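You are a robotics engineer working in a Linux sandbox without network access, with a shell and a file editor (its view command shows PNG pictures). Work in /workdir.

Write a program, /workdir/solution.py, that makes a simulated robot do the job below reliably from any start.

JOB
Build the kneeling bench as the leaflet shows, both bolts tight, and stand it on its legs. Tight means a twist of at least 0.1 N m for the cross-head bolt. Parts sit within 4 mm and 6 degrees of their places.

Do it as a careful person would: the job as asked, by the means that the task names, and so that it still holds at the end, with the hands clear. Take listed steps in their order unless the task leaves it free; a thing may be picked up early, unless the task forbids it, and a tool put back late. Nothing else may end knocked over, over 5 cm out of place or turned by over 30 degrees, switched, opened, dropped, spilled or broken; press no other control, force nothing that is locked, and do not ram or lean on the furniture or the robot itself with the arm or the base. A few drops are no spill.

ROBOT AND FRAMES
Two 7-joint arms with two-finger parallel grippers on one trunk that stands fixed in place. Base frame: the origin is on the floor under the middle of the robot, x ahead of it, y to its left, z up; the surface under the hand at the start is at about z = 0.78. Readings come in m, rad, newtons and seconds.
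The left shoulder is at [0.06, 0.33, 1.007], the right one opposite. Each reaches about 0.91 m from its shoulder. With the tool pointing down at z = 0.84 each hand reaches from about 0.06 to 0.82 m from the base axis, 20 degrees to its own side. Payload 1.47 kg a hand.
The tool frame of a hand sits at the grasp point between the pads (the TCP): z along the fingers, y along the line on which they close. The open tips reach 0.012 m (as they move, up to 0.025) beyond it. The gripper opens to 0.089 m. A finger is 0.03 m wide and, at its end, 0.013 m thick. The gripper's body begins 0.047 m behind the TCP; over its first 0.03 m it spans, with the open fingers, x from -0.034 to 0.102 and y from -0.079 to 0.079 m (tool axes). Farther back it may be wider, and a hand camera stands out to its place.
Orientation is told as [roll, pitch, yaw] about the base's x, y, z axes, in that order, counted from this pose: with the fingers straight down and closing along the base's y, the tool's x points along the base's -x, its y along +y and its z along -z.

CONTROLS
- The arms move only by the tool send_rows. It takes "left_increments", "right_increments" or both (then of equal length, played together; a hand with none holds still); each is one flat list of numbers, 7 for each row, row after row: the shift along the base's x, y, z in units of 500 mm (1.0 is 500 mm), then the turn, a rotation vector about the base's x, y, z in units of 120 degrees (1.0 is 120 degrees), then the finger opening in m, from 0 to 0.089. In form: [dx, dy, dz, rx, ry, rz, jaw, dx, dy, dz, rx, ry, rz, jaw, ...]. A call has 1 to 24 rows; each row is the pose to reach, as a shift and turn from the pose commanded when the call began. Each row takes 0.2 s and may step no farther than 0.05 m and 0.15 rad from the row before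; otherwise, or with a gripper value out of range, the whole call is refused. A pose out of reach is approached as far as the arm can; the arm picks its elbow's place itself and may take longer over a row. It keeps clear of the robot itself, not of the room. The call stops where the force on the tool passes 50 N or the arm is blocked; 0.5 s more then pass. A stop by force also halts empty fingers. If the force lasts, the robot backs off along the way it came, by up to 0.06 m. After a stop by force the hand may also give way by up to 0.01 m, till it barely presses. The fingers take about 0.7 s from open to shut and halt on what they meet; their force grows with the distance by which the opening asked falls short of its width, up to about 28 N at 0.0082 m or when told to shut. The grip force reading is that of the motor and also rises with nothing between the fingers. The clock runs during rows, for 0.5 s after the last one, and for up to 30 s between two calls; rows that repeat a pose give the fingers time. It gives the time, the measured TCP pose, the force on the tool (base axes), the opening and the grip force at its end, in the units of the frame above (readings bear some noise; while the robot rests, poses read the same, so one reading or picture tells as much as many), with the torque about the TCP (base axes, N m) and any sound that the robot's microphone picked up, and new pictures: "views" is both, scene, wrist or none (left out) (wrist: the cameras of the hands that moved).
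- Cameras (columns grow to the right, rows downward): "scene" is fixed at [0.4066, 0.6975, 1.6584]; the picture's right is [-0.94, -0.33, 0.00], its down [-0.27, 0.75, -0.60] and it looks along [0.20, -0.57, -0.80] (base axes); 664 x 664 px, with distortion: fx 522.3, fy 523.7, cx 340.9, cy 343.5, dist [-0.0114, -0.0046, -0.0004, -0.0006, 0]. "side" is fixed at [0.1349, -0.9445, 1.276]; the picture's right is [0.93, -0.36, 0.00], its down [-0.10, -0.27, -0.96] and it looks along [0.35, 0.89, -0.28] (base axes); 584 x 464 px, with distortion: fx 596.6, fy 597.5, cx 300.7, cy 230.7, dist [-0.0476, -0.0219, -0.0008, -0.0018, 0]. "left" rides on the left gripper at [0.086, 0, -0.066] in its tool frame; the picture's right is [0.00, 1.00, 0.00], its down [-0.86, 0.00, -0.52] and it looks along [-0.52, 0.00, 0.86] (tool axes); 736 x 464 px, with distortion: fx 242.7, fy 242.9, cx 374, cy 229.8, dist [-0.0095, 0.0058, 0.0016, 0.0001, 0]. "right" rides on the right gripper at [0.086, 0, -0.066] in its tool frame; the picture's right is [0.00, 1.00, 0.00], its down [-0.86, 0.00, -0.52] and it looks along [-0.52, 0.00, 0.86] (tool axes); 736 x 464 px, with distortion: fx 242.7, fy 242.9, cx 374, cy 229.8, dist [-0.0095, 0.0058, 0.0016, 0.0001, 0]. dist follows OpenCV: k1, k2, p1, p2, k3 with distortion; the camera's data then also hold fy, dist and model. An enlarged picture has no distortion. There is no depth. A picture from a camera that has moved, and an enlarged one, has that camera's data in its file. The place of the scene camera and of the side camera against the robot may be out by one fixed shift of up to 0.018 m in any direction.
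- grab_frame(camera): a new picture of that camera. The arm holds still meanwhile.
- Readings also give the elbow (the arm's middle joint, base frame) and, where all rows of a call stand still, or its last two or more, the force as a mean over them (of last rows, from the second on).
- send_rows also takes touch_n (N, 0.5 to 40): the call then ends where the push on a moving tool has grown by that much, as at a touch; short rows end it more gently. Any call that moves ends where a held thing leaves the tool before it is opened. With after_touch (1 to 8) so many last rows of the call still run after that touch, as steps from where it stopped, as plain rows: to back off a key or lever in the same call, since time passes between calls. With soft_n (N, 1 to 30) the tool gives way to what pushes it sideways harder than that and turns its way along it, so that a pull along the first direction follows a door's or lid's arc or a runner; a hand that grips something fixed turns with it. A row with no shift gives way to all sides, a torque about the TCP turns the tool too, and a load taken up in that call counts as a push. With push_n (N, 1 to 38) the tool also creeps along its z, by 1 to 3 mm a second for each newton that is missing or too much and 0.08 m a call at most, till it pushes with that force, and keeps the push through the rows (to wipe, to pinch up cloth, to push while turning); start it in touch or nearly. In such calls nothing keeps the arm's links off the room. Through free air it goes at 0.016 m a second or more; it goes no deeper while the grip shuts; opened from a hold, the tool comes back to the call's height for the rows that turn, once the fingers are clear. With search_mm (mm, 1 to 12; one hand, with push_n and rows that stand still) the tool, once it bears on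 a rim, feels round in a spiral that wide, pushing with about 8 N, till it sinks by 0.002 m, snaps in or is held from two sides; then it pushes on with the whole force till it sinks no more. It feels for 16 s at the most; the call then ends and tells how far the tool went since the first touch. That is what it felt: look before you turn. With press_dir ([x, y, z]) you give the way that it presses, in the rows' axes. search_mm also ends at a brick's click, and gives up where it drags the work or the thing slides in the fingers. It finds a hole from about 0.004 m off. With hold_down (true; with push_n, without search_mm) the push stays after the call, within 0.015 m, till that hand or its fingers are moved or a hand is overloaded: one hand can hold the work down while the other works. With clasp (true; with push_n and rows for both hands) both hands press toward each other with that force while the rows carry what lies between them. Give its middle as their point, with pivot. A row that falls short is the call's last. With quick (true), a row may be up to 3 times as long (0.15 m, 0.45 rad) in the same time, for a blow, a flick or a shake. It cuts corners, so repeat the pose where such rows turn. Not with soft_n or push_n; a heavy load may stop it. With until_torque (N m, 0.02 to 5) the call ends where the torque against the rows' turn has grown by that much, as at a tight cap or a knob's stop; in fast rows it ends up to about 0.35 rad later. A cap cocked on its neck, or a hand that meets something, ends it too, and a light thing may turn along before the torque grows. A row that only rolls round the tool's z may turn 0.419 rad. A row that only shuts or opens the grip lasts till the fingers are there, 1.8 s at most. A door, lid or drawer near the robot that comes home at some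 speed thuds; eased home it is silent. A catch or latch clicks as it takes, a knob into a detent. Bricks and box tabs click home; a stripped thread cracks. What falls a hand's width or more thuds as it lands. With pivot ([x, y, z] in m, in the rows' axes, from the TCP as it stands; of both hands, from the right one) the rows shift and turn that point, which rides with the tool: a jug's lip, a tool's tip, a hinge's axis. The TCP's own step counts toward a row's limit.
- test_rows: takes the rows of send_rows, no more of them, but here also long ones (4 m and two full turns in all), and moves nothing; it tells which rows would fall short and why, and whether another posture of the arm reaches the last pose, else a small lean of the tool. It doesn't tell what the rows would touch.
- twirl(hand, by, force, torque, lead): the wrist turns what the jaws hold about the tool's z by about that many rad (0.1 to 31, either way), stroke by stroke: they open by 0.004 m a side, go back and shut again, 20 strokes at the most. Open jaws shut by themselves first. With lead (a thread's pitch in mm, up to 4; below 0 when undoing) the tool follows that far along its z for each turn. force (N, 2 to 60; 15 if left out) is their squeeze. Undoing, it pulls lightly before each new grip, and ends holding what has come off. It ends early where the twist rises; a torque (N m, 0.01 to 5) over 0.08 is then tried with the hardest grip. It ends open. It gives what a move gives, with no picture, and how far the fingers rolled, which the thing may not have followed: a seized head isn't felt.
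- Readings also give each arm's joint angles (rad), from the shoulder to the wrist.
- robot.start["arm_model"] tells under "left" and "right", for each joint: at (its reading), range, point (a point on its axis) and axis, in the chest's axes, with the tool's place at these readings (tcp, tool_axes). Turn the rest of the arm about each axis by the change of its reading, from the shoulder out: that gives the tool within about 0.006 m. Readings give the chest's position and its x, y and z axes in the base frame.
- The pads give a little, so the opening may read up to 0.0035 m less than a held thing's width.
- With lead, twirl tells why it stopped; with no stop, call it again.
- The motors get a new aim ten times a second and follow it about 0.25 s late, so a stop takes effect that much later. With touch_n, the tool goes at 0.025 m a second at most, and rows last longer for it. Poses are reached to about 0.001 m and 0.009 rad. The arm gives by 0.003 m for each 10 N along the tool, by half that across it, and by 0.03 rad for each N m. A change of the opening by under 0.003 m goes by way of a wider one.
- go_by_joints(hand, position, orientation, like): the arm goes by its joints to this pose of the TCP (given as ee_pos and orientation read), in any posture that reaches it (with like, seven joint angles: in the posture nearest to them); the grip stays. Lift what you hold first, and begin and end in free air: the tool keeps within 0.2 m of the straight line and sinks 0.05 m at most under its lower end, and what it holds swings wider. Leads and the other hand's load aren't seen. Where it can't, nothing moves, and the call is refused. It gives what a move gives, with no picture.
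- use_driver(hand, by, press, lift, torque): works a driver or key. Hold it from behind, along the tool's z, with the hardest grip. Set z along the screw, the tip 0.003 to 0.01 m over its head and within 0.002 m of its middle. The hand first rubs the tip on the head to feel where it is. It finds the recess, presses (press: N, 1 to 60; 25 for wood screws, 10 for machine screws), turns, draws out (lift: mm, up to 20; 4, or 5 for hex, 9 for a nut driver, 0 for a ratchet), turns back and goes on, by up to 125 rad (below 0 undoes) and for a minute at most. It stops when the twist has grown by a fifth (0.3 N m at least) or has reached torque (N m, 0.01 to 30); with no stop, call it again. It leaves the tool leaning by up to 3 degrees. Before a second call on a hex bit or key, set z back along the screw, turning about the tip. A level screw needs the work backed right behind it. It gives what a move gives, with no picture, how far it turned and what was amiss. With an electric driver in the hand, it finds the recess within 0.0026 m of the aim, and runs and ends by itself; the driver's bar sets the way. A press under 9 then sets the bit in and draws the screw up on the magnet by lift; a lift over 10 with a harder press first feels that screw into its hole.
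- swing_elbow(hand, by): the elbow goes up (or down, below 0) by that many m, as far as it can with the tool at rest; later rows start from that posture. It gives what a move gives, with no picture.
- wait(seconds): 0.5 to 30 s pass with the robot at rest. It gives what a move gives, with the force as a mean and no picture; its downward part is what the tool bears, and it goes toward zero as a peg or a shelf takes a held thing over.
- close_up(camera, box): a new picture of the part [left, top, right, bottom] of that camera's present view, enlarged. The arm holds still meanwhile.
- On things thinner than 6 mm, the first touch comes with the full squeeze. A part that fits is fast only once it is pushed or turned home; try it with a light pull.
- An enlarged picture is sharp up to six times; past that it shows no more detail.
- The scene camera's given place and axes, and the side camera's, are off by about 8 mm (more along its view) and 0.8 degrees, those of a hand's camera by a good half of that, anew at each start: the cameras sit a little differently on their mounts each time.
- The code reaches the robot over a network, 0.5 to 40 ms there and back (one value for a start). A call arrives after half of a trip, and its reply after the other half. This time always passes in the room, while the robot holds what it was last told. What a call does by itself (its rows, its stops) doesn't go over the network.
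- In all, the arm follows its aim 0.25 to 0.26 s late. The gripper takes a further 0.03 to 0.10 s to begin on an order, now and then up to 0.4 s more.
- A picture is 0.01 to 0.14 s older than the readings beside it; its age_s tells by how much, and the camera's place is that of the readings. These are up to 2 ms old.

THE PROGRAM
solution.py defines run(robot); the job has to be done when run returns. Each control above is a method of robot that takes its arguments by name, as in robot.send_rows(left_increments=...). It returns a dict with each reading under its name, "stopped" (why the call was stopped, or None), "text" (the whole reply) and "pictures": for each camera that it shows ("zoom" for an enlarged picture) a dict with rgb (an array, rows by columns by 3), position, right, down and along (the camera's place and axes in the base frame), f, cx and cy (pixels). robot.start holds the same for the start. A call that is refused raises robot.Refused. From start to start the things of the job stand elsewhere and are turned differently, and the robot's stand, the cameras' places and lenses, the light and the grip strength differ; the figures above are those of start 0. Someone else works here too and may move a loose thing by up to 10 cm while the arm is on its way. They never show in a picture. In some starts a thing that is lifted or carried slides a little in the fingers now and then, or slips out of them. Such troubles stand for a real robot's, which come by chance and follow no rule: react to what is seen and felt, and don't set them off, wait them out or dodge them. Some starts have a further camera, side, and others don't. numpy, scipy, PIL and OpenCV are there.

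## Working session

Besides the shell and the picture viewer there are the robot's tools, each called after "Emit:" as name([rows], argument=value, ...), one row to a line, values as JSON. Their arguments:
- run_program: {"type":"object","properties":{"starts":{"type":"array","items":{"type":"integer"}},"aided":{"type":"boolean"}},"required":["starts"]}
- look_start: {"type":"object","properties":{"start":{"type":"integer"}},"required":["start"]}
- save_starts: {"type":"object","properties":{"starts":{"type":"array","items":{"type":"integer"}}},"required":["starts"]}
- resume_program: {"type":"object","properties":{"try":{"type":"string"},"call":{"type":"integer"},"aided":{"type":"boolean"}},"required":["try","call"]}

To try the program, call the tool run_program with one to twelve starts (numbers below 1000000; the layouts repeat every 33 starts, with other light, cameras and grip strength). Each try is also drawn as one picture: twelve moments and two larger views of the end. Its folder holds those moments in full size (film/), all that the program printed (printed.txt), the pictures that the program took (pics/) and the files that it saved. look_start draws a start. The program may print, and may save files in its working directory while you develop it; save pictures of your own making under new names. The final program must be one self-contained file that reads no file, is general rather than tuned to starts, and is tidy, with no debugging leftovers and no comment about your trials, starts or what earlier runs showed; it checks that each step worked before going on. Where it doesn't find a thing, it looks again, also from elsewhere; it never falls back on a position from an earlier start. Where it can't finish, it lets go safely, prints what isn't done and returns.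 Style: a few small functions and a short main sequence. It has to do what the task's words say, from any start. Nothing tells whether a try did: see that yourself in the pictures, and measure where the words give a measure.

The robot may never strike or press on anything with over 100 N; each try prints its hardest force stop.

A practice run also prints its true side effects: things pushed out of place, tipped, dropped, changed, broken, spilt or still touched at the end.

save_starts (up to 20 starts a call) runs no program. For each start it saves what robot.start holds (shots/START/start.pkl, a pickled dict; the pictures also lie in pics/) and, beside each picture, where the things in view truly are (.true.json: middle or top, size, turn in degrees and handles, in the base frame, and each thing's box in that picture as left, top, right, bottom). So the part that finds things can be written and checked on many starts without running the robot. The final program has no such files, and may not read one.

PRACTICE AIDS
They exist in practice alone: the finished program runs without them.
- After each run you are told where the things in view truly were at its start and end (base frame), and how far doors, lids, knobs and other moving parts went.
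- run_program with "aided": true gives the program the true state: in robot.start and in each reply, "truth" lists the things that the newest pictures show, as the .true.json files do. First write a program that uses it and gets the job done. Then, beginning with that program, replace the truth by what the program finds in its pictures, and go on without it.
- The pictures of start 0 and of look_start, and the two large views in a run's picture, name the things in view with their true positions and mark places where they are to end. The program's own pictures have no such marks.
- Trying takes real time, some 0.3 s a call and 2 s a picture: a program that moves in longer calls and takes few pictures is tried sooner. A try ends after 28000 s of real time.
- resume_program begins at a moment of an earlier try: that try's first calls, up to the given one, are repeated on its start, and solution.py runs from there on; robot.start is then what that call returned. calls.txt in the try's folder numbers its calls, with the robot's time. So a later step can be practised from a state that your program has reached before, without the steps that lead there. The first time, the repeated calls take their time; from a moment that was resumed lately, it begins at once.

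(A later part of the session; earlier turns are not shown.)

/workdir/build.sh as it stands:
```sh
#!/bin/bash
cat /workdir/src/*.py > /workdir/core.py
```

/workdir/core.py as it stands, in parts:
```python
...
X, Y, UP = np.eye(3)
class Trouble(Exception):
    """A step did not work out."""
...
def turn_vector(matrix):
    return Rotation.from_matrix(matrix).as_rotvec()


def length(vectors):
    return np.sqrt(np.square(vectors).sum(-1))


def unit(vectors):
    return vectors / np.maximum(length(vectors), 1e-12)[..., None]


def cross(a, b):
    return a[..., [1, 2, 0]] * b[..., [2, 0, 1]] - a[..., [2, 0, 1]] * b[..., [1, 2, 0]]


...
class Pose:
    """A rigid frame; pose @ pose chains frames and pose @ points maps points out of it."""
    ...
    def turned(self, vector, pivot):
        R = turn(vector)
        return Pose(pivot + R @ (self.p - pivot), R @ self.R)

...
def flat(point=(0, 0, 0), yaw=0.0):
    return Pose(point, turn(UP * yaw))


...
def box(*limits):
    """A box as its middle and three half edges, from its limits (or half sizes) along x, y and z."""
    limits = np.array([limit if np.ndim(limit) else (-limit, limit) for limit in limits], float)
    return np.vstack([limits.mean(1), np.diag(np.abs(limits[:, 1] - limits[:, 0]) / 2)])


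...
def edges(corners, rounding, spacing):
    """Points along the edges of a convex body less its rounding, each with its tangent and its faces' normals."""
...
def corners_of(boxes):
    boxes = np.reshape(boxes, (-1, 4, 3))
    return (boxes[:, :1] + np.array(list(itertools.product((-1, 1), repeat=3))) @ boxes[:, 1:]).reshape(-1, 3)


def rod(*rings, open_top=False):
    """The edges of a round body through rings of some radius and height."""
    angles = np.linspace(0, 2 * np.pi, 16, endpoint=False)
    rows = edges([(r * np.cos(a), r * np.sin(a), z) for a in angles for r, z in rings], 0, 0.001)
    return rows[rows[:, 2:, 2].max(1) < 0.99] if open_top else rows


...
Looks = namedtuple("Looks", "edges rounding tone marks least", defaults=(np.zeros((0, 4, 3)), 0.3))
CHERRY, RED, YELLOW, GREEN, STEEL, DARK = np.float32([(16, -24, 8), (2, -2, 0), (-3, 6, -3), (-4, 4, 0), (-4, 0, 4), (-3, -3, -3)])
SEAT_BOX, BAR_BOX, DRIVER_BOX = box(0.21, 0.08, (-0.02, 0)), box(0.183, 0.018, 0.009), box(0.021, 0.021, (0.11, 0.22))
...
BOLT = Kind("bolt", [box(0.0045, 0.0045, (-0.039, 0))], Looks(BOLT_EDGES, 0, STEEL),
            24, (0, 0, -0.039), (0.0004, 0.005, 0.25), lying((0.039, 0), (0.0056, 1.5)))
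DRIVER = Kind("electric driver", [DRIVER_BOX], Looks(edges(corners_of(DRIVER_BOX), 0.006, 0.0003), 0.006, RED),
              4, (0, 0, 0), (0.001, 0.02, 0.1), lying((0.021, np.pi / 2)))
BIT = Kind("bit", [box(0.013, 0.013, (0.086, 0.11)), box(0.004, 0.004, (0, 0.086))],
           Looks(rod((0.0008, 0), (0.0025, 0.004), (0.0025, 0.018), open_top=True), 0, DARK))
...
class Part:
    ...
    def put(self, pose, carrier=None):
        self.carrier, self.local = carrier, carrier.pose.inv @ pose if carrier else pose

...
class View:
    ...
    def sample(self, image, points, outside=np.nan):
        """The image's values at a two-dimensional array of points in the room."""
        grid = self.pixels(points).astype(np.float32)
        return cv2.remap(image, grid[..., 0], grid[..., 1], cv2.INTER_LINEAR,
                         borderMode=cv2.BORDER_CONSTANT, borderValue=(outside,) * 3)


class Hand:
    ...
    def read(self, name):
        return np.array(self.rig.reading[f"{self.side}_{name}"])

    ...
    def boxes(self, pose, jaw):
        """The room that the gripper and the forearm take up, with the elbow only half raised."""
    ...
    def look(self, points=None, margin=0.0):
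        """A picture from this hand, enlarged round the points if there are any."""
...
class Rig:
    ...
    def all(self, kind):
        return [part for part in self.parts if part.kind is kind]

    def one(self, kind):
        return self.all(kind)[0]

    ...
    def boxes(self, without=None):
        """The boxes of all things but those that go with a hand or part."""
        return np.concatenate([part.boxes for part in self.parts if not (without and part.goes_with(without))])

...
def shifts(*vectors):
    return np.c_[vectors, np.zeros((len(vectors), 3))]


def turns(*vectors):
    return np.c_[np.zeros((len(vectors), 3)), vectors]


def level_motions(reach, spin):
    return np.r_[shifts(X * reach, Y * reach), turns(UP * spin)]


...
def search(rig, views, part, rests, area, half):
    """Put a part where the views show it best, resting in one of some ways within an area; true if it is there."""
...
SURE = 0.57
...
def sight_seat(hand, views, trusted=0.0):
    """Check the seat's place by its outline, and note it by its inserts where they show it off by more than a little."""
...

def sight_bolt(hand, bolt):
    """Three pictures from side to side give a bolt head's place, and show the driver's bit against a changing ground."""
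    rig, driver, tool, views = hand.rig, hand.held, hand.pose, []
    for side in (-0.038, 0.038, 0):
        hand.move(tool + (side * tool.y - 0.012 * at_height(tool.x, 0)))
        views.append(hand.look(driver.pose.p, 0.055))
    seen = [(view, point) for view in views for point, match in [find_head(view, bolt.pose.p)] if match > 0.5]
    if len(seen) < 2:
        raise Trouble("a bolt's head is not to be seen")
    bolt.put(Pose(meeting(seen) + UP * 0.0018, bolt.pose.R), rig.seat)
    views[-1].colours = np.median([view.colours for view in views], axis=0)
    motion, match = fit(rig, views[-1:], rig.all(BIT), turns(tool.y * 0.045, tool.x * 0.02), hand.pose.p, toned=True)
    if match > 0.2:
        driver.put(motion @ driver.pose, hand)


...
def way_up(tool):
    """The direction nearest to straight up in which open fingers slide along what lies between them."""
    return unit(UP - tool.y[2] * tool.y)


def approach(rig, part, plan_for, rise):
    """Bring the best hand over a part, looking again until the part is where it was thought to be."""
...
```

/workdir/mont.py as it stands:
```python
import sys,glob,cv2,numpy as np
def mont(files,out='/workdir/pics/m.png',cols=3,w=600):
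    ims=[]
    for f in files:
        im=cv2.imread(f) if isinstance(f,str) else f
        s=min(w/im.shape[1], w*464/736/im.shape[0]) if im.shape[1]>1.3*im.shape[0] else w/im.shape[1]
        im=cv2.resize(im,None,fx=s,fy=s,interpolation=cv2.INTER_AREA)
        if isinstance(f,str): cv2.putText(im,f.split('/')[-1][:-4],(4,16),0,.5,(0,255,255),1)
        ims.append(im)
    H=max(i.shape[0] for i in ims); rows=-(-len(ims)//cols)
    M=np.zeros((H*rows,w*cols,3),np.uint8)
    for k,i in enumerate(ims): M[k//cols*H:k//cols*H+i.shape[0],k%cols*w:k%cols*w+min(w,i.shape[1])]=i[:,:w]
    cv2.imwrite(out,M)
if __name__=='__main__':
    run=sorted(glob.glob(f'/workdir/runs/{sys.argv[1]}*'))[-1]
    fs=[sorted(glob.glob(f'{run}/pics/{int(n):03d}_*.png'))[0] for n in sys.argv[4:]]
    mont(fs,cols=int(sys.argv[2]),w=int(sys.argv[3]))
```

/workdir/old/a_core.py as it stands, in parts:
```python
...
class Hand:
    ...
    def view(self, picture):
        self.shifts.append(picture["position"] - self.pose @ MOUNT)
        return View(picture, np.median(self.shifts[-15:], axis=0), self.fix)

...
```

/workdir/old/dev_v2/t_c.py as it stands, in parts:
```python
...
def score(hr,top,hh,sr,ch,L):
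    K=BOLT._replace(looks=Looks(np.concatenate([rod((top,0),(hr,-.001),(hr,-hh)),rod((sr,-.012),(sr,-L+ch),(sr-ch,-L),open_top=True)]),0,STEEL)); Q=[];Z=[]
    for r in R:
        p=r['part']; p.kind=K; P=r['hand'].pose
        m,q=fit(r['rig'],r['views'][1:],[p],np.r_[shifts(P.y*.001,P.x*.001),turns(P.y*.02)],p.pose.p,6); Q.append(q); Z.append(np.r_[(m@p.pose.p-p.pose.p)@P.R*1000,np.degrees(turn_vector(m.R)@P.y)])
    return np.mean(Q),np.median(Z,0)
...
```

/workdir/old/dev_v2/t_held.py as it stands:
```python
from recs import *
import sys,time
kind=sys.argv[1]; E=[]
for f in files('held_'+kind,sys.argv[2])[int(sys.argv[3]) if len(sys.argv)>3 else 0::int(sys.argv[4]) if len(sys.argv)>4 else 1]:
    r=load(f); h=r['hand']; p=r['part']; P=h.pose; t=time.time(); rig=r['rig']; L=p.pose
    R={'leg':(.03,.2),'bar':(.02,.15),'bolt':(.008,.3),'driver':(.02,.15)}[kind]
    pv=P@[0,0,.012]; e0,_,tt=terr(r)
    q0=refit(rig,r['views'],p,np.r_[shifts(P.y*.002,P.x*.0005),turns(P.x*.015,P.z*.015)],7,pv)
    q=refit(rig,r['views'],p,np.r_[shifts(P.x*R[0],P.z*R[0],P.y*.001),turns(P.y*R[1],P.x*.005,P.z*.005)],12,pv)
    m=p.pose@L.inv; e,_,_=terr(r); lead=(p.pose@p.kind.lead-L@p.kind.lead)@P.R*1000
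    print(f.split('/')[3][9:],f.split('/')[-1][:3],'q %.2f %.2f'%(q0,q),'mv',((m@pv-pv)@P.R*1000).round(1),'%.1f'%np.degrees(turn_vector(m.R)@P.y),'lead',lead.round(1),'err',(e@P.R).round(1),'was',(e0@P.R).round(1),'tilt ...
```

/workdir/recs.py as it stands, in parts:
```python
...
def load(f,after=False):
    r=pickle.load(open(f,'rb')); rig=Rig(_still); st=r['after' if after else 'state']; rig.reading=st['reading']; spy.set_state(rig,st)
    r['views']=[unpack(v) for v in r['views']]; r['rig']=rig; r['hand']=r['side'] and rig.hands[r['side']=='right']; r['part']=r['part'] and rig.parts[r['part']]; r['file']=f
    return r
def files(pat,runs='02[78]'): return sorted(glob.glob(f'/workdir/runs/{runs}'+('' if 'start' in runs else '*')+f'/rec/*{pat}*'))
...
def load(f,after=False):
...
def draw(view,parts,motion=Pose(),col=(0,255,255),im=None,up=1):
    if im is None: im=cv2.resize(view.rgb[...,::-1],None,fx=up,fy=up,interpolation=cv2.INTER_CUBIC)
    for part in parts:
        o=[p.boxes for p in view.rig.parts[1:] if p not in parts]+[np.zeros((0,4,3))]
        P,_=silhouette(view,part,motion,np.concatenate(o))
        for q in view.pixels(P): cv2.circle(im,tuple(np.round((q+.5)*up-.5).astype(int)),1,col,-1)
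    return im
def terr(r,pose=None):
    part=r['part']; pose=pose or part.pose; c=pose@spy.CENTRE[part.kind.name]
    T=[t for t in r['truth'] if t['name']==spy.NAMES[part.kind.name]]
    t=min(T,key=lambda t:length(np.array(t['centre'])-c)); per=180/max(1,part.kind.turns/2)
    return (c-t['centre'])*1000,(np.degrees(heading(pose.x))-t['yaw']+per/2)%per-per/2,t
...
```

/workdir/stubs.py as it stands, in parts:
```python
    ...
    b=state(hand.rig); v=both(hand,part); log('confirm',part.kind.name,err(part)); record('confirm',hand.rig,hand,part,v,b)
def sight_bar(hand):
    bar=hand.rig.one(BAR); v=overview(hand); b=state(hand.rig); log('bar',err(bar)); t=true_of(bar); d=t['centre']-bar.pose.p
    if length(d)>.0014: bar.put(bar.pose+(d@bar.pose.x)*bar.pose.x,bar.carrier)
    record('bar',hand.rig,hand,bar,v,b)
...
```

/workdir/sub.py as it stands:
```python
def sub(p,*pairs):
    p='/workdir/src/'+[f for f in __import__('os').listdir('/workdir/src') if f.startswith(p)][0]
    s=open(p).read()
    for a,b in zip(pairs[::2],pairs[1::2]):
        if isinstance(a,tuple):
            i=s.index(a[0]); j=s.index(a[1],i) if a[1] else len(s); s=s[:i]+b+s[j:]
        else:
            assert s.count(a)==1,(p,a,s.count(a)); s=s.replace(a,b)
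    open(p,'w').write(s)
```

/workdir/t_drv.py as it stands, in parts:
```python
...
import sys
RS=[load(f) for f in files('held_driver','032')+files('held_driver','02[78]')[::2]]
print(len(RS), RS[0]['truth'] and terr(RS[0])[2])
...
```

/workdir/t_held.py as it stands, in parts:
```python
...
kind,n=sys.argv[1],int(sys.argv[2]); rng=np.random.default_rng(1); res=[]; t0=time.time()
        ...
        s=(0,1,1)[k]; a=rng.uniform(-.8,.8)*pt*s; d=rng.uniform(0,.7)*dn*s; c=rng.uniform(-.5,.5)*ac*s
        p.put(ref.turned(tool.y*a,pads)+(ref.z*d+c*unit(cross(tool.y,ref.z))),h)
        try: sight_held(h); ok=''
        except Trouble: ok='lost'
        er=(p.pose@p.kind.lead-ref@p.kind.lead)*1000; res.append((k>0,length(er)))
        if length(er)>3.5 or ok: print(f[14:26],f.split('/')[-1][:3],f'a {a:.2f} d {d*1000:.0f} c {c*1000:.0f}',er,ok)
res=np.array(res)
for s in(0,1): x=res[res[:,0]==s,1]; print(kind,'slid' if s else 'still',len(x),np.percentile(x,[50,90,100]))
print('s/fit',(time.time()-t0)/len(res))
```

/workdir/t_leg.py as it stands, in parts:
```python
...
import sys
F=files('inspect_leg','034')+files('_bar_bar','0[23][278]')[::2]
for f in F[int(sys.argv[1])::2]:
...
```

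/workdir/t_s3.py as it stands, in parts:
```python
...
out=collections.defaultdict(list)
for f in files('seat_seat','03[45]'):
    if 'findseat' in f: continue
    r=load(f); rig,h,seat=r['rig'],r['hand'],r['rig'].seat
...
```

View /workdir/pics/m.png

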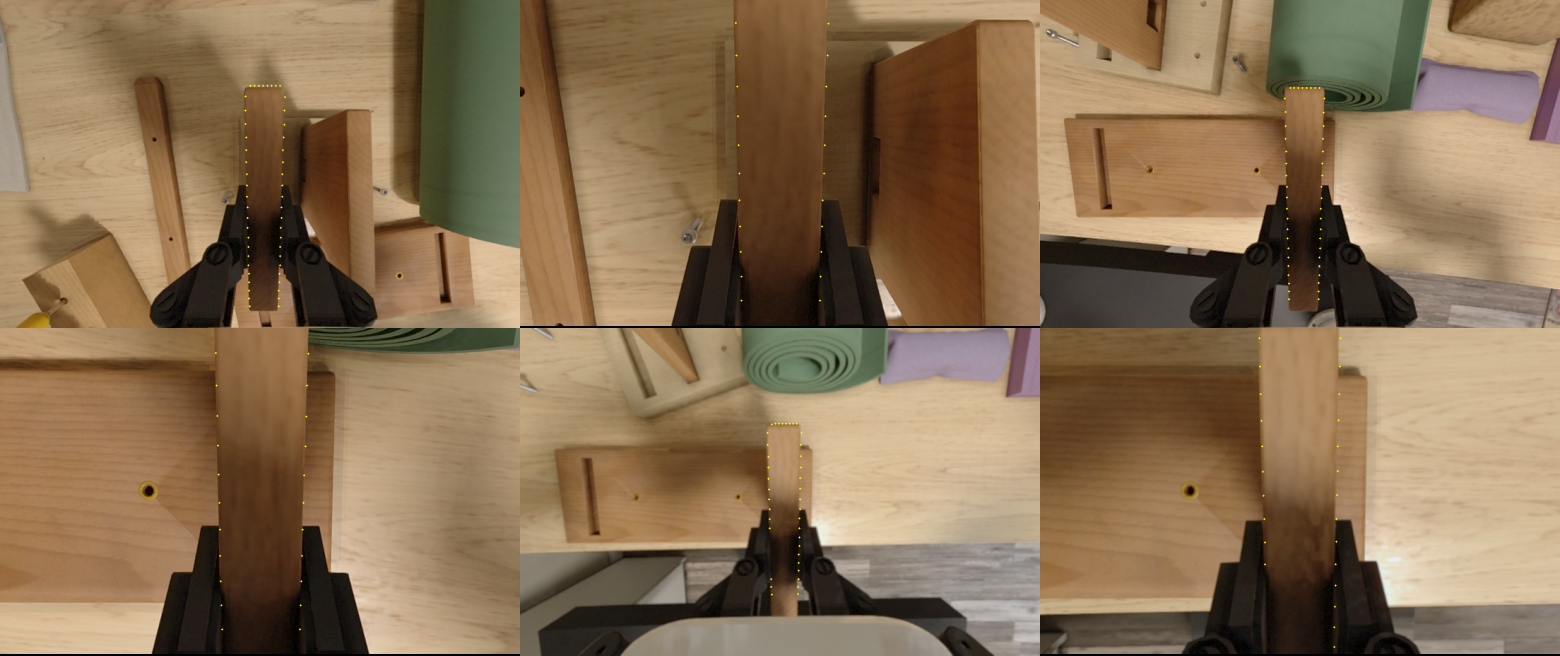

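```bash
cd /workdir; cp -r src old/src_$(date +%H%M); python - <<'E'
from sub import sub
sub('e',
'''def fit(rig, views, parts, motions, pivot, rounds=9, toned=False):
    """Move parts together until their outlines lie on edges in the pictures; gives the motion and its match.
''','''def fit(rig, views, parts, motions, pivot, rounds=9, toned=False):
    """Move parts together until their outlines lie on edges in the pictures; gives motion, match and points seen.
''',
"    return motion, score[best] / (count + 10)","    return motion, score[best] / (count + 10), count",
("def refit(","def search("),'''def with_riders(rig, part):
    return [part] + [other for other in rig.parts if other.carrier is part and other.kind is not BIT]


def refit(rig, views, part, motions, rounds=9, toned=False):
    """Fit a part, with all that rides on it, and leave it there; gives the match."""
    motion, match, _ = fit(rig, views, with_riders(rig, part), motions, part.middle, rounds, toned)
    part.put(motion @ part.pose, part.carrier)
    return match


def likeliest(rig, views, part, starts, pivot=None):
    """Fit a part from several starts (a pose, motions and a handicap) and leave it in the best; gives match and number."""
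    fits = []
    for number, (pose, motions, handicap) in enumerate(starts):
        part.put(pose, part.carrier)
        motion, match, count = fit(rig, views, with_riders(rig, part), motions, part.middle if pivot is None else pivot)
        fits.append(((match - handicap - BY_CHANCE) * np.sqrt(count), match, number, motion @ pose))
    _, match, number, pose = max(fits, key=first)
    part.put(pose, part.carrier)
    return match, number


''',
"# ---------------------------------------------------------------- fitting a thing's outline to pictures\n",
"# ---------------------------------------------------------------- fitting a thing's outline to pictures\n\nBY_CHANCE, SURE = 0.4, 0.57\n\n")
sub('f',"SURE = 0.57\n\n\n","",
("def sight_held(","def sight_seat("),'''def sight_held(hand):
    """See whether the held part has slid down or turned between the pads."""
    part, tool = hand.held, hand.pose
    (across, down, pitch), before, pads, up = part.kind.slip, part.pose, tool @ (0.012 * UP), way_up(tool)
    views = [hand.look(), hand.look(before @ [part.kind.lead, np.multiply(part.kind.lead, (1, -1, 1))], 0.04)]
    play = np.r_[shifts(tool.y * 0.002), turns(tool.x * 0.015, tool.z * 0.015)]
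    step = min(pitch, 0.007 / length(before @ part.kind.lead - pads))
    slips = np.r_[shifts(up * down, cross(tool.y, up) * across), turns(tool.y * step), play / 3]
    starts = [(before, play, 0), (before, np.r_[slips[:1], play / 2], 0.015)]
    starts += [(before.turned(tool.y * k * step, pads), slips, 0.04) for k in range(-int(pitch / step), int(pitch / step) + 1)]
    match, slid = likeliest(hand.rig, views, part, starts, pads)
    motion = part.pose @ before.inv if slid else Pose()
    shift, swing = motion @ pads - pads, turn_vector(motion.R) @ tool.y
    part.put(before.turned(tool.y * swing, pads) + (shift - (shift @ tool.y) * tool.y), hand)
    if match < 0.5:
        part.lost = True
        raise Trouble(f"the {part.kind.name} has turned in the fingers")


''')
sub('g',('def way_up(','def approach('),'')
sub('c','@functools.lru_cache\ndef gripper_boxes','''def way_up(tool):
    """The direction nearest to straight up in which fingers slide along what lies between them."""
    return unit(UP - tool.y[2] * tool.y)


@functools.lru_cache
def gripper_boxes''')
E
./build.sh
python - <<'E'
s=open('/workdir/t_held.py').read()
s=s.replace("        p.put(ref.turned(tool.y*a,pads)+(ref.z*d+c*unit(cross(tool.y,ref.z))),h)","        if k==1: a*=(kind=='bar'); c=0\n        p.put(ref.turned(tool.y*a,pads)+(ref.z*d+c*unit(cross(tool.y,ref.z))),h)").replace("res.append((k>0,","res.append((k,").replace("for s in(0,1):","for s in(0,1,2):").replace("'slid' if s else 'still'","('still','slid','twisted')[s]")
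open('/workdir/t_held.py','w').write(s)
E
export OMP_NUM_THREADS=1; (python t_held.py bar 20 > /tmp/a.txt &  python t_held.py leg 20 > /tmp/b.txt; wait); cat /tmp/a.txt /tmp/b.txt
```

```text
bar still 25 [0.   0.24 2.08]
bar slid 25 [0.33 0.92 2.22]
bar twisted 25 [0.38 0.89 2.17]
s/fit 2.270909105936686
034_start18/ 004 a 0.00 d 0 c -0 [ 4.93 -0.3  -2.21] 
034_start3/r 006 a 0.09 d 13 c 6 [ 55.96   1.94 -24.42] 
035_start18/ 006 a 0.00 d 0 c -0 [ 3.28  0.38 -1.34] 
035_start18/ 006 a 0.15 d 3 c -0 [ 3.36  0.39 -1.41] 
035_start19/ 004 a 0.10 d 19 c 2 [ 2.24 -2.21 -2.42] 
035_start37/ 006 a -0.00 d 4 c -6 [-3.72  0.3   1.96] 
035_start38/ 004 a 0.15 d 8 c -3 [ 5.04  0.25 -2.26] 
leg still 20 [0.   2.26 5.41]
leg slid 20 [0.36 2.05 3.2 ]
leg twisted 20 [ 0.99  4.34 61.09]
s/fit 0.9316711028416952
```

```bash
cd /workdir; cat > t_h2.py <<'E'
from recs import *
import sys
for f in files('held_'+sys.argv[1],'03[45]')[::int(sys.argv[2])]:
    r=load(f); h,p=r['hand'],r['part']
    if not h.held or len(r['views'])!=2: continue
    V=list(r['views']); h.look=lambda *a:V.pop(0); b=p.pose
    for v in V: v.in_front=h.boxes(h.pose,h.opening)
    try: sight_held(h); ok=''
    except Trouble: ok='lost'
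    try: e,_,t=terr(r)
    except ValueError: continue
    mv=length(p.pose@p.kind.lead-b@p.kind.lead)*1000; tilt=np.degrees(np.arccos(min(1,p.pose.z[2])))
    if length(e)>2 or abs(tilt-t['tilt'])>1 or ok: print(f[14:26],f.split('/')[-1][:3],f'moved {mv:.1f}',e,f"tilt {tilt:.1f}/{t['tilt']} grip",p.local.inv.p,ok)
E
export OMP_NUM_THREADS=1; (python t_h2.py leg 1 > /tmp/a.txt; python t_h2.py bolt 1 > /tmp/c.txt ) &  python t_h2.py driver 1 > /tmp/b.txt; wait; cat /tmp/a.txt; echo; cat /tmp/c.txt; echo; cat /tmp/b.txt
```

```text
034_start18/ 004 moved 5.4 [ 1.78  0.27 -0.57] tilt 1.6/0 grip [-0.    0.01  0.16] 
034_start19/ 006 moved 4.3 [-0.04 -0.77 -0.2 ] tilt 1.1/0 grip [-0.    0.01  0.16] 
035_start18/ 004 moved 4.0 [ 1.36  0.29 -0.24] tilt 1.4/0 grip [0.   0.01 0.16] 
035_start19/ 004 moved 2.1 [-1.04  0.56 -2.27] tilt 0.3/0 grip [-0.    0.01  0.16] 
035_start38/ 006 moved 3.7 [ 0.25  0.25 -0.43] tilt 1.3/0 grip [0.   0.01 0.16] 
035_start40/ 004 moved 2.2 [-1.79 -0.18 -2.24] tilt 0.4/0 grip [-0.    0.01  0.16] 

034_start18/ 041 moved 0.0 [1.24 0.51 0.51] tilt 0.2/2 grip [ 0.   -0.    0.02] 
034_start18/ 043 moved 0.0 [ 0.18 -1.24  0.21] tilt 0.1/2 grip [ 0.   -0.    0.02] 
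035_start18/ 031 moved 0.0 [ 0.74 -0.38  0.42] tilt 0.2/2 grip [0.   0.   0.02] 

034_start18/ 059 moved 0.0 [-1.06  0.39  1.31] tilt 2.0/1 grip [-0.   -0.    0.18] 
035_start18/ 043 moved 5.2 [ 0.02 -0.24  0.51] tilt 1.6/0 grip [-0.   -0.    0.19] 
035_start18/ 045 moved 1.2 [-0.29 -0.54 -0.2 ] tilt 0.3/2 grip [-0.   -0.    0.19] 
035_start18/ 047 moved 4.8 [ 0.04 -0.17  0.28] tilt 1.4/0 grip [-0.   -0.    0.19] 
035_start18/ 049 moved 2.8 [-0.1  -0.23 -0.38] tilt 1.3/0 grip [ 0.   -0.    0.19] 
035_start18/ 055 moved 3.7 [0.16 0.3  0.18] tilt 2.1/1 grip [-0.   -0.    0.18] 
035_start3/r 046 moved 6.3 [-0.04  0.79  0.56] tilt 2.3/1 grip [-0.   -0.    0.19] 
035_start3/r 052 moved 7.1 [-0.38  0.24  0.19] tilt 2.5/1 grip [-0.   -0.    0.18] 
035_start33/ 043 moved 0.7 [-2.81 -0.1  -0.17] tilt 0.2/5 grip [-0.    0.    0.19] 
035_start33/ 045 moved 9.1 [0.34 0.4  0.02] tilt 2.4/1 grip [-0.   -0.    0.18] 
035_start33/ 047 moved 16.0 [-1.6   0.64  2.45] tilt 6.0/1 grip [-0.   -0.    0.18] 
035_start33/ 051 moved 7.0 [ 0.13 -0.37 -0.1 ] tilt 2.1/0 grip [-0.   -0.    0.18] 
035_start33/ 053 moved 1.9 [0.04 0.09 2.9 ] tilt 0.3/0 grip [-0.   -0.    0.18] 
035_start35/ 045 moved 11.8 [-0.07  0.36 -1.11] tilt 3.8/1 grip [-0.   -0.    0.18] 
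035_start35/ 047 moved 6.4 [-0.4   0.75 -1.87] tilt 3.5/2 grip [-0.   -0.    0.18] 
035_start35/ 049 moved 0.2 [ 0.39  0.28 -0.51] tilt 0.1/2 grip [-0.   -0.    0.18] 
035_start35/ 051 moved 9.9 [ 0.27  0.36 -0.27] tilt 2.6/1 grip [-0.   -0.    0.18] 
035_start37/ 041 moved 4.4 [-0.36 -0.48  0.21] tilt 1.6/0 grip [-0.   -0.    0.19] 
035_start37/ 045 moved 8.2 [-0.37  0.14 -0.44] tilt 2.7/1 grip [-0.   -0.    0.19] 
035_start37/ 047 moved 4.6 [-0.55  0.83 -0.73] tilt 2.6/1 grip [-0.   -0.    0.19] 
035_start37/ 051 moved 7.7 [-0.11  0.05  0.01] tilt 2.3/1 grip [-0.   -0.    0.18] 
035_start37/ 054 moved 0.4 [ 0.07 -0.2   0.31] tilt 0.3/2 grip [-0.   -0.    0.18] 
035_start38/ 052 moved 16.0 [ 1.34 -0.25  4.45] tilt 1.3/0 grip [-0.    0.    0.17] 
035_start38/ 054 moved 3.7 [-0.34  0.27  1.09] tilt 1.4/0 grip [-0.    0.    0.18] 
035_start38/ 060 moved 4.1 [0.89 0.02 2.33] tilt 1.6/1 grip [-0.   -0.    0.17] 
035_start38/ 061 moved 0.3 [-0.23 -0.12  2.22] tilt 0.1/0 grip [ 0.   -0.    0.17] 
035_start38/ 062 moved 0.8 [-0.19 -0.32  2.04] tilt 0.3/0 grip [ 0.   -0.    0.17] 
035_start38/ 063 moved 0.3 [-0.03  0.48  2.52] tilt 0.2/0 grip [ 0.   -0.    0.17] 
035_start38/ 065 moved 0.0 [ 0.25 -0.07  2.31] tilt 0.4/0 grip [ 0.   -0.    0.17] 
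035_start6/r 045 moved 8.0 [-0.19  0.41 -0.96] tilt 2.6/1 grip [-0.   -0.    0.19] 
035_start6/r 051 moved 4.8 [-0.29  0.34  0.33] tilt 1.5/0 grip [-0.   -0.    0.18] 
035_start6/r 053 moved 3.7 [-0.27  0.18  0.63] tilt 1.8/0 grip [-0.   -0.    0.18] 
035_start6/r 054 moved 0.3 [-0.49  0.24  1.04] tilt 0.5/2 grip [-0.   -0.    0.18] 
```

```bash
cd /workdir; python - <<'E'
from recs import *
from mont import mont
ims=[]
for s,n in(('37','041'),('33','047'),('38','060')):
    r=load(files(n+'_*','035_start'+s)[0]); p=r['part']; h=r['hand']
    print(terr(r), np.degrees(np.arccos(p.pose.z[2])))
    for v in r['views']:
        v.in_front=h.boxes(h.pose,h.opening)
        im=np.uint8(255*(v.rgb[...,::-1]/255.)**.6).copy(); im=draw(v,[p],im=im); ims.append(draw(v,r['rig'].all(BIT),im=im,col=(255,0,255)))
mont(ims,cols=2,w=700)
E
```

```text
(array([-0.6 , -0.46,  0.3 ]), np.float64(0.23646549928334082), {'name': 'electric cross screwdriver', 'centre': [0.569, 0.432, 1.024], 'size': [0.042, 0.042, 0.134], 'yaw': -6.0, 'tilt': 0, 'foot_top_z': [0.957, 1.091]}) 0.17188733854763072
(array([0.68, 0.63, 1.69]), np.float64(-0.07874343605482181), {'name': 'electric cross screwdriver', 'centre': [0.436, 0.012, 1.012], 'size': [0.042, 0.042, 0.134], 'yaw': 0.0, 'tilt': 1, 'foot_top_z': [0.945, 1.08]}) 0.9628829572989726
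(array([ 0.89, -0.04, -1.82]), np.float64(0.07427769287696862), {'name': 'electric cross screwdriver', 'centre': [0.357, 0.139, 1.014], 'size': [0.042, 0.042, 0.134], 'yaw': 0.0, 'tilt': 1, 'foot_top_z': [0.947, 1.082]}) 1.5914257106916065
```

View /workdir/pics/m.png

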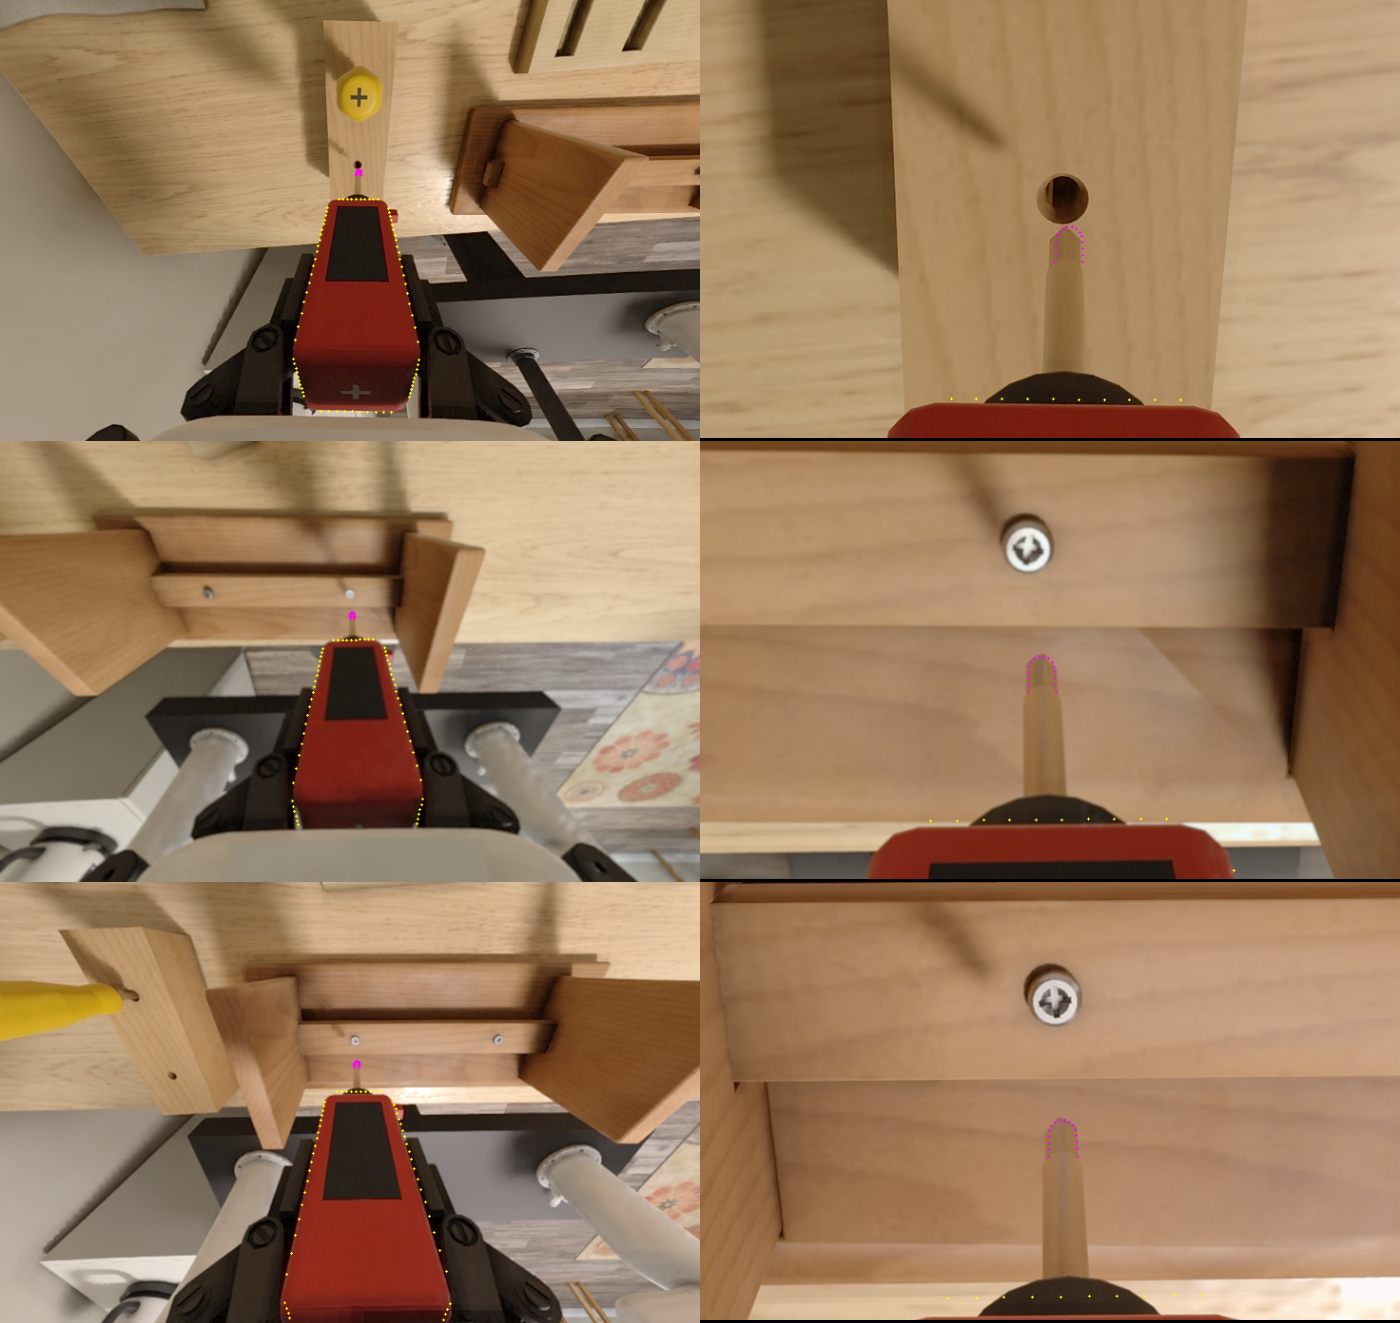

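```bash
cd /workdir; cat > t_d2.py <<'E'
from recs import *
R=[]
for s in('18','3','33','35','37','38','6'):
    r=load(files('held_driver','035_start'+s)[0]); h=r['hand']
    for v in r['views']: v.in_front=h.boxes(h.pose,h.opening)
    R.append((r,r['part'].pose))
def test(hw,lo,hi,ro,collar=None):
    K=DRIVER._replace(looks=Looks(edges(corners_of(box(hw,hw,(lo,hi))),ro,.0003),ro,RED)); out=[]
    for r,b in R:
        p,h=r['part'],r['hand']; p.kind=K; p.put(b,h); t=h.pose; pads=t@(.012*UP); G=[p]
        if collar: B=r['rig'].one(BIT); B.kind=BIT._replace(looks=Looks(rod((collar[0],collar[1]),(collar[0],.11),open_top=True),0,DARK),boxes=BIT.boxes[1:]); G.append(B)
        m,q,n=fit(r['rig'],r['views'],G,np.r_[shifts(UP*.004,t.y*.001,cross(t.y,UP)*.001),turns(t.y*.04,t.x*.01,t.z*.01)],pads)
        d=(m@b.p-b.p)*1000; out.append([q,d@cross(t.y,UP),d[2]])
    out=np.array(out); print(hw,lo,hi,ro,collar,'q',out[:,0].mean().round(3),'tip',out[:,1],'z',out[:,2])
for ro in(.005,.006,.007,.008): test(.021,.11,.22,ro)
for a in((.0208,.11,.22,.007),(.021,.111,.22,.007),(.021,.109,.22,.007)): test(*a)
for c in((.013,.086),(.012,.086),(.014,.086),(.015,.086),(.013,.088)): test(.021,.11,.22,.007,c)
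E
OMP_NUM_THREADS=1 python t_d2.py
```

```text
0.021 0.11 0.22 0.005 None q 0.809 tip [5.75 2.47 4.43 1.99 3.86 4.98 3.53] z [-0.01 -0.51 -1.57 -0.87 -0.9  -1.02 -0.93]
0.021 0.11 0.22 0.006 None q 0.804 tip [4.83 1.94 2.5  1.22 1.75 4.73 2.28] z [ 0.41  0.28 -0.82 -0.18 -0.14 -0.54 -0.57]
0.021 0.11 0.22 0.007 None q 0.797 tip [3.89 0.26 1.44 0.39 1.95 4.42 1.29] z [1.04 1.49 0.29 0.23 0.38 0.04 0.01]
0.021 0.11 0.22 0.008 None q 0.79 tip [ 3.58 -0.44  1.21 -0.22 -1.75  3.44  1.78] z [1.94 1.96 0.75 0.78 1.79 0.62 0.72]
0.0208 0.11 0.22 0.007 None q 0.798 tip [5.07 0.29 2.4  0.25 2.85 5.06 2.31] z [1.45 1.51 0.98 0.53 0.92 0.26 0.33]
0.021 0.111 0.22 0.007 None q 0.8 tip [ 3.26 -1.13  1.09 -0.68  0.79  2.26  1.13] z [1.14 1.08 0.18 0.36 0.52 0.01 0.23]
0.021 0.109 0.22 0.007 None q 0.798 tip [5.6  1.93 3.61 1.74 3.39 6.28 4.1 ] z [0.95 1.25 0.57 0.19 0.26 0.02 0.17]
0.021 0.11 0.22 0.007 (0.013, 0.086) q 0.814 tip [5.68 3.63 5.24 3.08 4.73 5.5  4.79] z [ 1.03  1.19  0.41  0.34  0.62 -0.06  0.2 ]Traceback (most recent call last):
  File "/workdir/t_d2.py", line 17, in <module>
    for c in((.013,.086),(.012,.086),(.014,.086),(.015,.086),(.013,.088)): test(.021,.11,.22,.007,c)
                                                                           ~~~~^^^^^^^^^^^^^^^^^^^^^
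  File "/workdir/t_d2.py", line 11, in test
    if collar: B=r['rig'].one(BIT); B.kind=BIT._replace(looks=Looks(rod((collar[0],collar[1]),(collar[0],.11),open_top=True),0,DARK),boxes=BIT.boxes[1:]); G.append(B)
                 ~~~~~~~~~~~~^^^^^
  File "/workdir/core.py", line 496, in one
    return self.all(kind)[0]
           ~~~~~~~~~~~~~~^^^
IndexError: list index out of range
```

```bash
cd /workdir; python - <<'E'
from sub import sub
sub('b',"Looks(edges(corners_of(DRIVER_BOX), 0.006, 0.0003), 0.006, RED)","Looks(edges(corners_of(DRIVER_BOX), 0.007, 0.0003), 0.007, RED)",
"box(0.021, 0.021, (0.11, 0.22))","box(0.021, 0.021, (0.111, 0.22))")
sub('f',"pads), slips, 0.04)","pads), slips, 0.06)")
E
./build.sh; export OMP_NUM_THREADS=1; (python t_h2.py leg 1 > /tmp/a.txt; python t_held.py bar 10 > /tmp/c.txt ) &  python t_h2.py driver 1 > /tmp/b.txt; wait; cat /tmp/a.txt; echo; cat /tmp/c.txt; echo; cat /tmp/b.txt
```

```text
034_start19/ 008 moved 3.1 [-0.69  1.57 -1.9 ] tilt 0.1/0 grip [-0.    0.01  0.16] 
035_start19/ 004 moved 2.1 [-1.04  0.56 -2.27] tilt 0.3/0 grip [-0.    0.01  0.16] 
035_start40/ 004 moved 2.2 [-1.79 -0.18 -2.24] tilt 0.4/0 grip [-0.    0.01  0.16] 

bar still 13 [0.   0.32 0.81]
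bar slid 13 [0.47 0.84 1.68]
bar twisted 13 [0.42 0.73 1.69]
s/fit 2.5682005821130214

034_start18/ 057 moved 3.7 [0.42 0.74 2.22] tilt 0.3/1 grip [-0.   -0.    0.18] 
035_start18/ 047 moved 3.5 [ 1.02 -0.42  2.03] tilt 0.2/0 grip [-0.   -0.    0.18] 
035_start33/ 043 moved 2.2 [-2.81 -0.1  -1.73] tilt 0.2/5 grip [-0.    0.    0.19] 
035_start33/ 045 moved 7.6 [1.54 0.45 3.22] tilt 0.5/1 grip [-0.   -0.    0.18] 
035_start33/ 051 moved 5.0 [ 1.1  -0.34  2.26] tilt 0.1/0 grip [-0.   -0.    0.18] 
035_start35/ 045 moved 9.9 [ 0.56 -0.01 -0.64] tilt 3.2/1 grip [-0.   -0.    0.18] 
035_start35/ 051 moved 8.6 [ 1.1  -0.11  0.43] tilt 2.1/1 grip [-0.   -0.    0.18] 
035_start37/ 045 moved 6.2 [ 0.44 -0.08  0.06] tilt 2.2/1 grip [-0.   -0.    0.19] 
035_start37/ 054 moved 1.3 [ 0.07 -0.21 -0.53] tilt 0.3/2 grip [-0.   -0.    0.18] 
035_start38/ 052 moved 15.1 [-0.62 -0.29 -8.73] tilt 5.1/0 grip [-0.    0.    0.19] 
035_start38/ 061 moved 3.8 [ 1.2  -0.04  3.89] tilt 0.8/0 grip [-0.   -0.    0.17] 
035_start38/ 063 moved 4.5 [1.51 0.53 4.54] tilt 0.9/0 grip [-0.   -0.    0.17] 
035_start38/ 064 moved 1.2 [1.27 0.24 1.18] tilt 1.0/0 grip [-0.   -0.    0.17] 
035_start6/r 054 moved 0.0 [-0.49  0.24  0.74] tilt 0.5/2 grip [-0.   -0.    0.18] 
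```

```bash
cd /workdir; cat > t_q.py <<'E'
from recs import *
import sys,collections,core
P=float(sys.argv[1]); W=int(sys.argv[2])
def ep(view, points, outward, reach, tone):
    steps = np.maximum(reach / 44, 0.6 * length(points - view.camera.p) / view.f[0])
    lines = points[:, None] + (steps[:, None] * np.arange(-48, 49))[..., None] * outward[:, None]
    colours = view.sample(view.colours, lines)
    drop = np.nan_to_num(ndimage.correlate1d(colours, [0.2, 0.4, 0.4, 0, -0.4, -0.4, -0.2], axis=1))
    contrast = length(drop) / 0.2
    return contrast / (0.6 + contrast)*(contrast/(ndimage.maximum_filter1d(contrast,W)+1e-9))**P, steps
core.edge_profiles=ep
rng=np.random.default_rng(0); out=collections.defaultdict(list)
for pat in('sight_leg','sight_bar','sight_bolt','sight_driver','inspect_leg','inspect_bar','inspect_bolt','seat_seat'):
    F=[f for f in files(pat,'03[45]') if 'findseat' not in f]
    for f in F[::max(1,len(F)//16)]:
        r=load(f,True); rig,p=r['rig'],r['part']; V=r['views'][:2] if pat!='seat_seat' else r['views'][:1]
        if not V: continue
        try: e=terr(r)[0]
        except ValueError: continue
        if length(e)>2.5: continue
        b=p.pose; M=level_motions(.012,min(.2,.014/p.size)*(p.kind is not BOLT))
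        p.put(b+np.r_[rng.uniform(-.005,.005,2),0],p.carrier); q=refit(rig,V,p,M,10); e=length(terr(r)[0]); fl=[]
        for k in range(3):
            a=rng.uniform(0,6.3); p.put(b.turned(UP*rng.uniform(-.3,.3),b.p)+rng.uniform(.03,.06)*flat(yaw=a).x,p.carrier); qq=refit(rig,V,p,M,10); fl.append(qq)
        out[pat].append((q,e,*fl))
    a=np.array(out[pat]); print(f'{pat:13s}',len(a),'true',np.percentile(a[:,0],[0,20,50]),'false',np.percentile(a[:,2:],[50,90,100]),'err',np.percentile(a[:,1],[50,90,100]))
E
export OMP_NUM_THREADS=1; python t_q.py 0 7 > /tmp/a.txt & python t_q.py 2 7 > /tmp/b.txt; wait;  python t_q.py 1 9 > /tmp/c.txt & python t_q.py 2 13 > /tmp/d.txt; wait; for f in a b c d; do cat /tmp/$f.txt; echo; done
```

```text
sight_leg     15 true [0.61 0.71 0.73] false [0.45 0.52 0.59] err [0.97 1.33 1.56]
sight_bar     30 true [0.76 0.79 0.81] false [0.49 0.58 0.76] err [0.5  1.2  1.71]
sight_bolt    18 true [0.64 0.68 0.74] false [0.32 0.45 0.63] err [0.67 0.8  0.89]
sight_driver  16 true [0.81 0.81 0.82] false [0.44 0.54 0.66] err [0.92 2.15 2.35]
inspect_leg   17 true [0.71 0.74 0.76] false [0.48 0.58 0.69] err [0.76 1.23 1.91]
inspect_bar   16 true [0.8  0.81 0.86] false [0.44 0.55 0.8 ] err [0.52 1.   1.08]
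inspect_bolt  18 true [0.69 0.69 0.7 ] false [0.52 0.61 0.65] err [0.97 4.49 5.88]
seat_seat     17 true [0.62 0.78 0.8 ] false [0.49 0.55 0.67] err [0.76 1.78 6.27]

sight_leg     15 true [0.52 0.57 0.59] false [0.29 0.35 0.44] err [0.76 1.42 1.5 ]
sight_bar     30 true [0.62 0.68 0.7 ] false [0.32 0.39 0.46] err [0.49 1.09 1.76]
sight_bolt    18 true [0.41 0.52 0.58] false [0.23 0.29 0.44] err [0.67 0.8  0.86]
sight_driver  16 true [0.57 0.61 0.62] false [0.3  0.35 0.4 ] err [0.97 2.03 2.3 ]
inspect_leg   17 true [0.58 0.63 0.65] false [0.29 0.39 0.51] err [0.76 1.3  2.31]
inspect_bar   16 true [0.66 0.67 0.71] false [0.28 0.37 0.7 ] err [0.52 0.97 1.08]
inspect_bolt  18 true [0.48 0.51 0.53] false [0.27 0.4  0.45] err [0.99 4.38 5.39]
seat_seat     17 true [0.42 0.61 0.64] false [0.29 0.33 0.39] err [0.78 1.57 9.59]

sight_leg     15 true [0.55 0.62 0.64] false [0.32 0.4  0.49] err [0.9  1.37 1.52]
sight_bar     30 true [0.68 0.72 0.74] false [0.37 0.42 0.51] err [0.49 1.19 1.71]
sight_bolt    18 true [0.46 0.56 0.62] false [0.25 0.34 0.5 ] err [0.67 0.79 0.88]
sight_driver  16 true [0.65 0.68 0.69] false [0.34 0.39 0.43] err [0.91 2.03 2.26]
inspect_leg   17 true [0.63 0.67 0.68] false [0.32 0.44 0.55] err [0.8  1.3  2.31]
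inspect_bar   16 true [0.71 0.73 0.77] false [0.31 0.39 0.74] err [0.49 0.97 1.08]
inspect_bolt  18 true [0.54 0.57 0.58] false [0.32 0.45 0.49] err [0.97 4.31 5.25]
seat_seat     17 true [0.47 0.68 0.69] false [0.34 0.4  0.43] err [0.75 1.57 9.42]

sight_leg     15 true [0.5  0.55 0.6 ] false [0.25 0.34 0.37] err [0.93 1.27 1.63]
sight_bar     30 true [0.62 0.67 0.7 ] false [0.29 0.34 0.43] err [0.5  1.18 1.93]
sight_bolt    18 true [0.27 0.44 0.53] false [0.2  0.28 0.39] err [0.69 1.07 2.92]
sight_driver  16 true [0.56 0.59 0.62] false [0.28 0.33 0.36] err [0.99 2.01 2.3 ]
inspect_leg   17 true [0.56 0.61 0.63] false [0.26 0.35 0.47] err [0.87 1.17 2.31]
inspect_bar   16 true [0.66 0.67 0.71] false [0.24 0.33 0.69] err [0.52 0.97 1.08]
inspect_bolt  18 true [0.42 0.46 0.49] false [0.25 0.34 0.39] err [0.93 4.36 5.37]
seat_seat     17 true [0.36 0.59 0.61] false [0.25 0.28 0.36] err [0.89 2.3  6.53]
```

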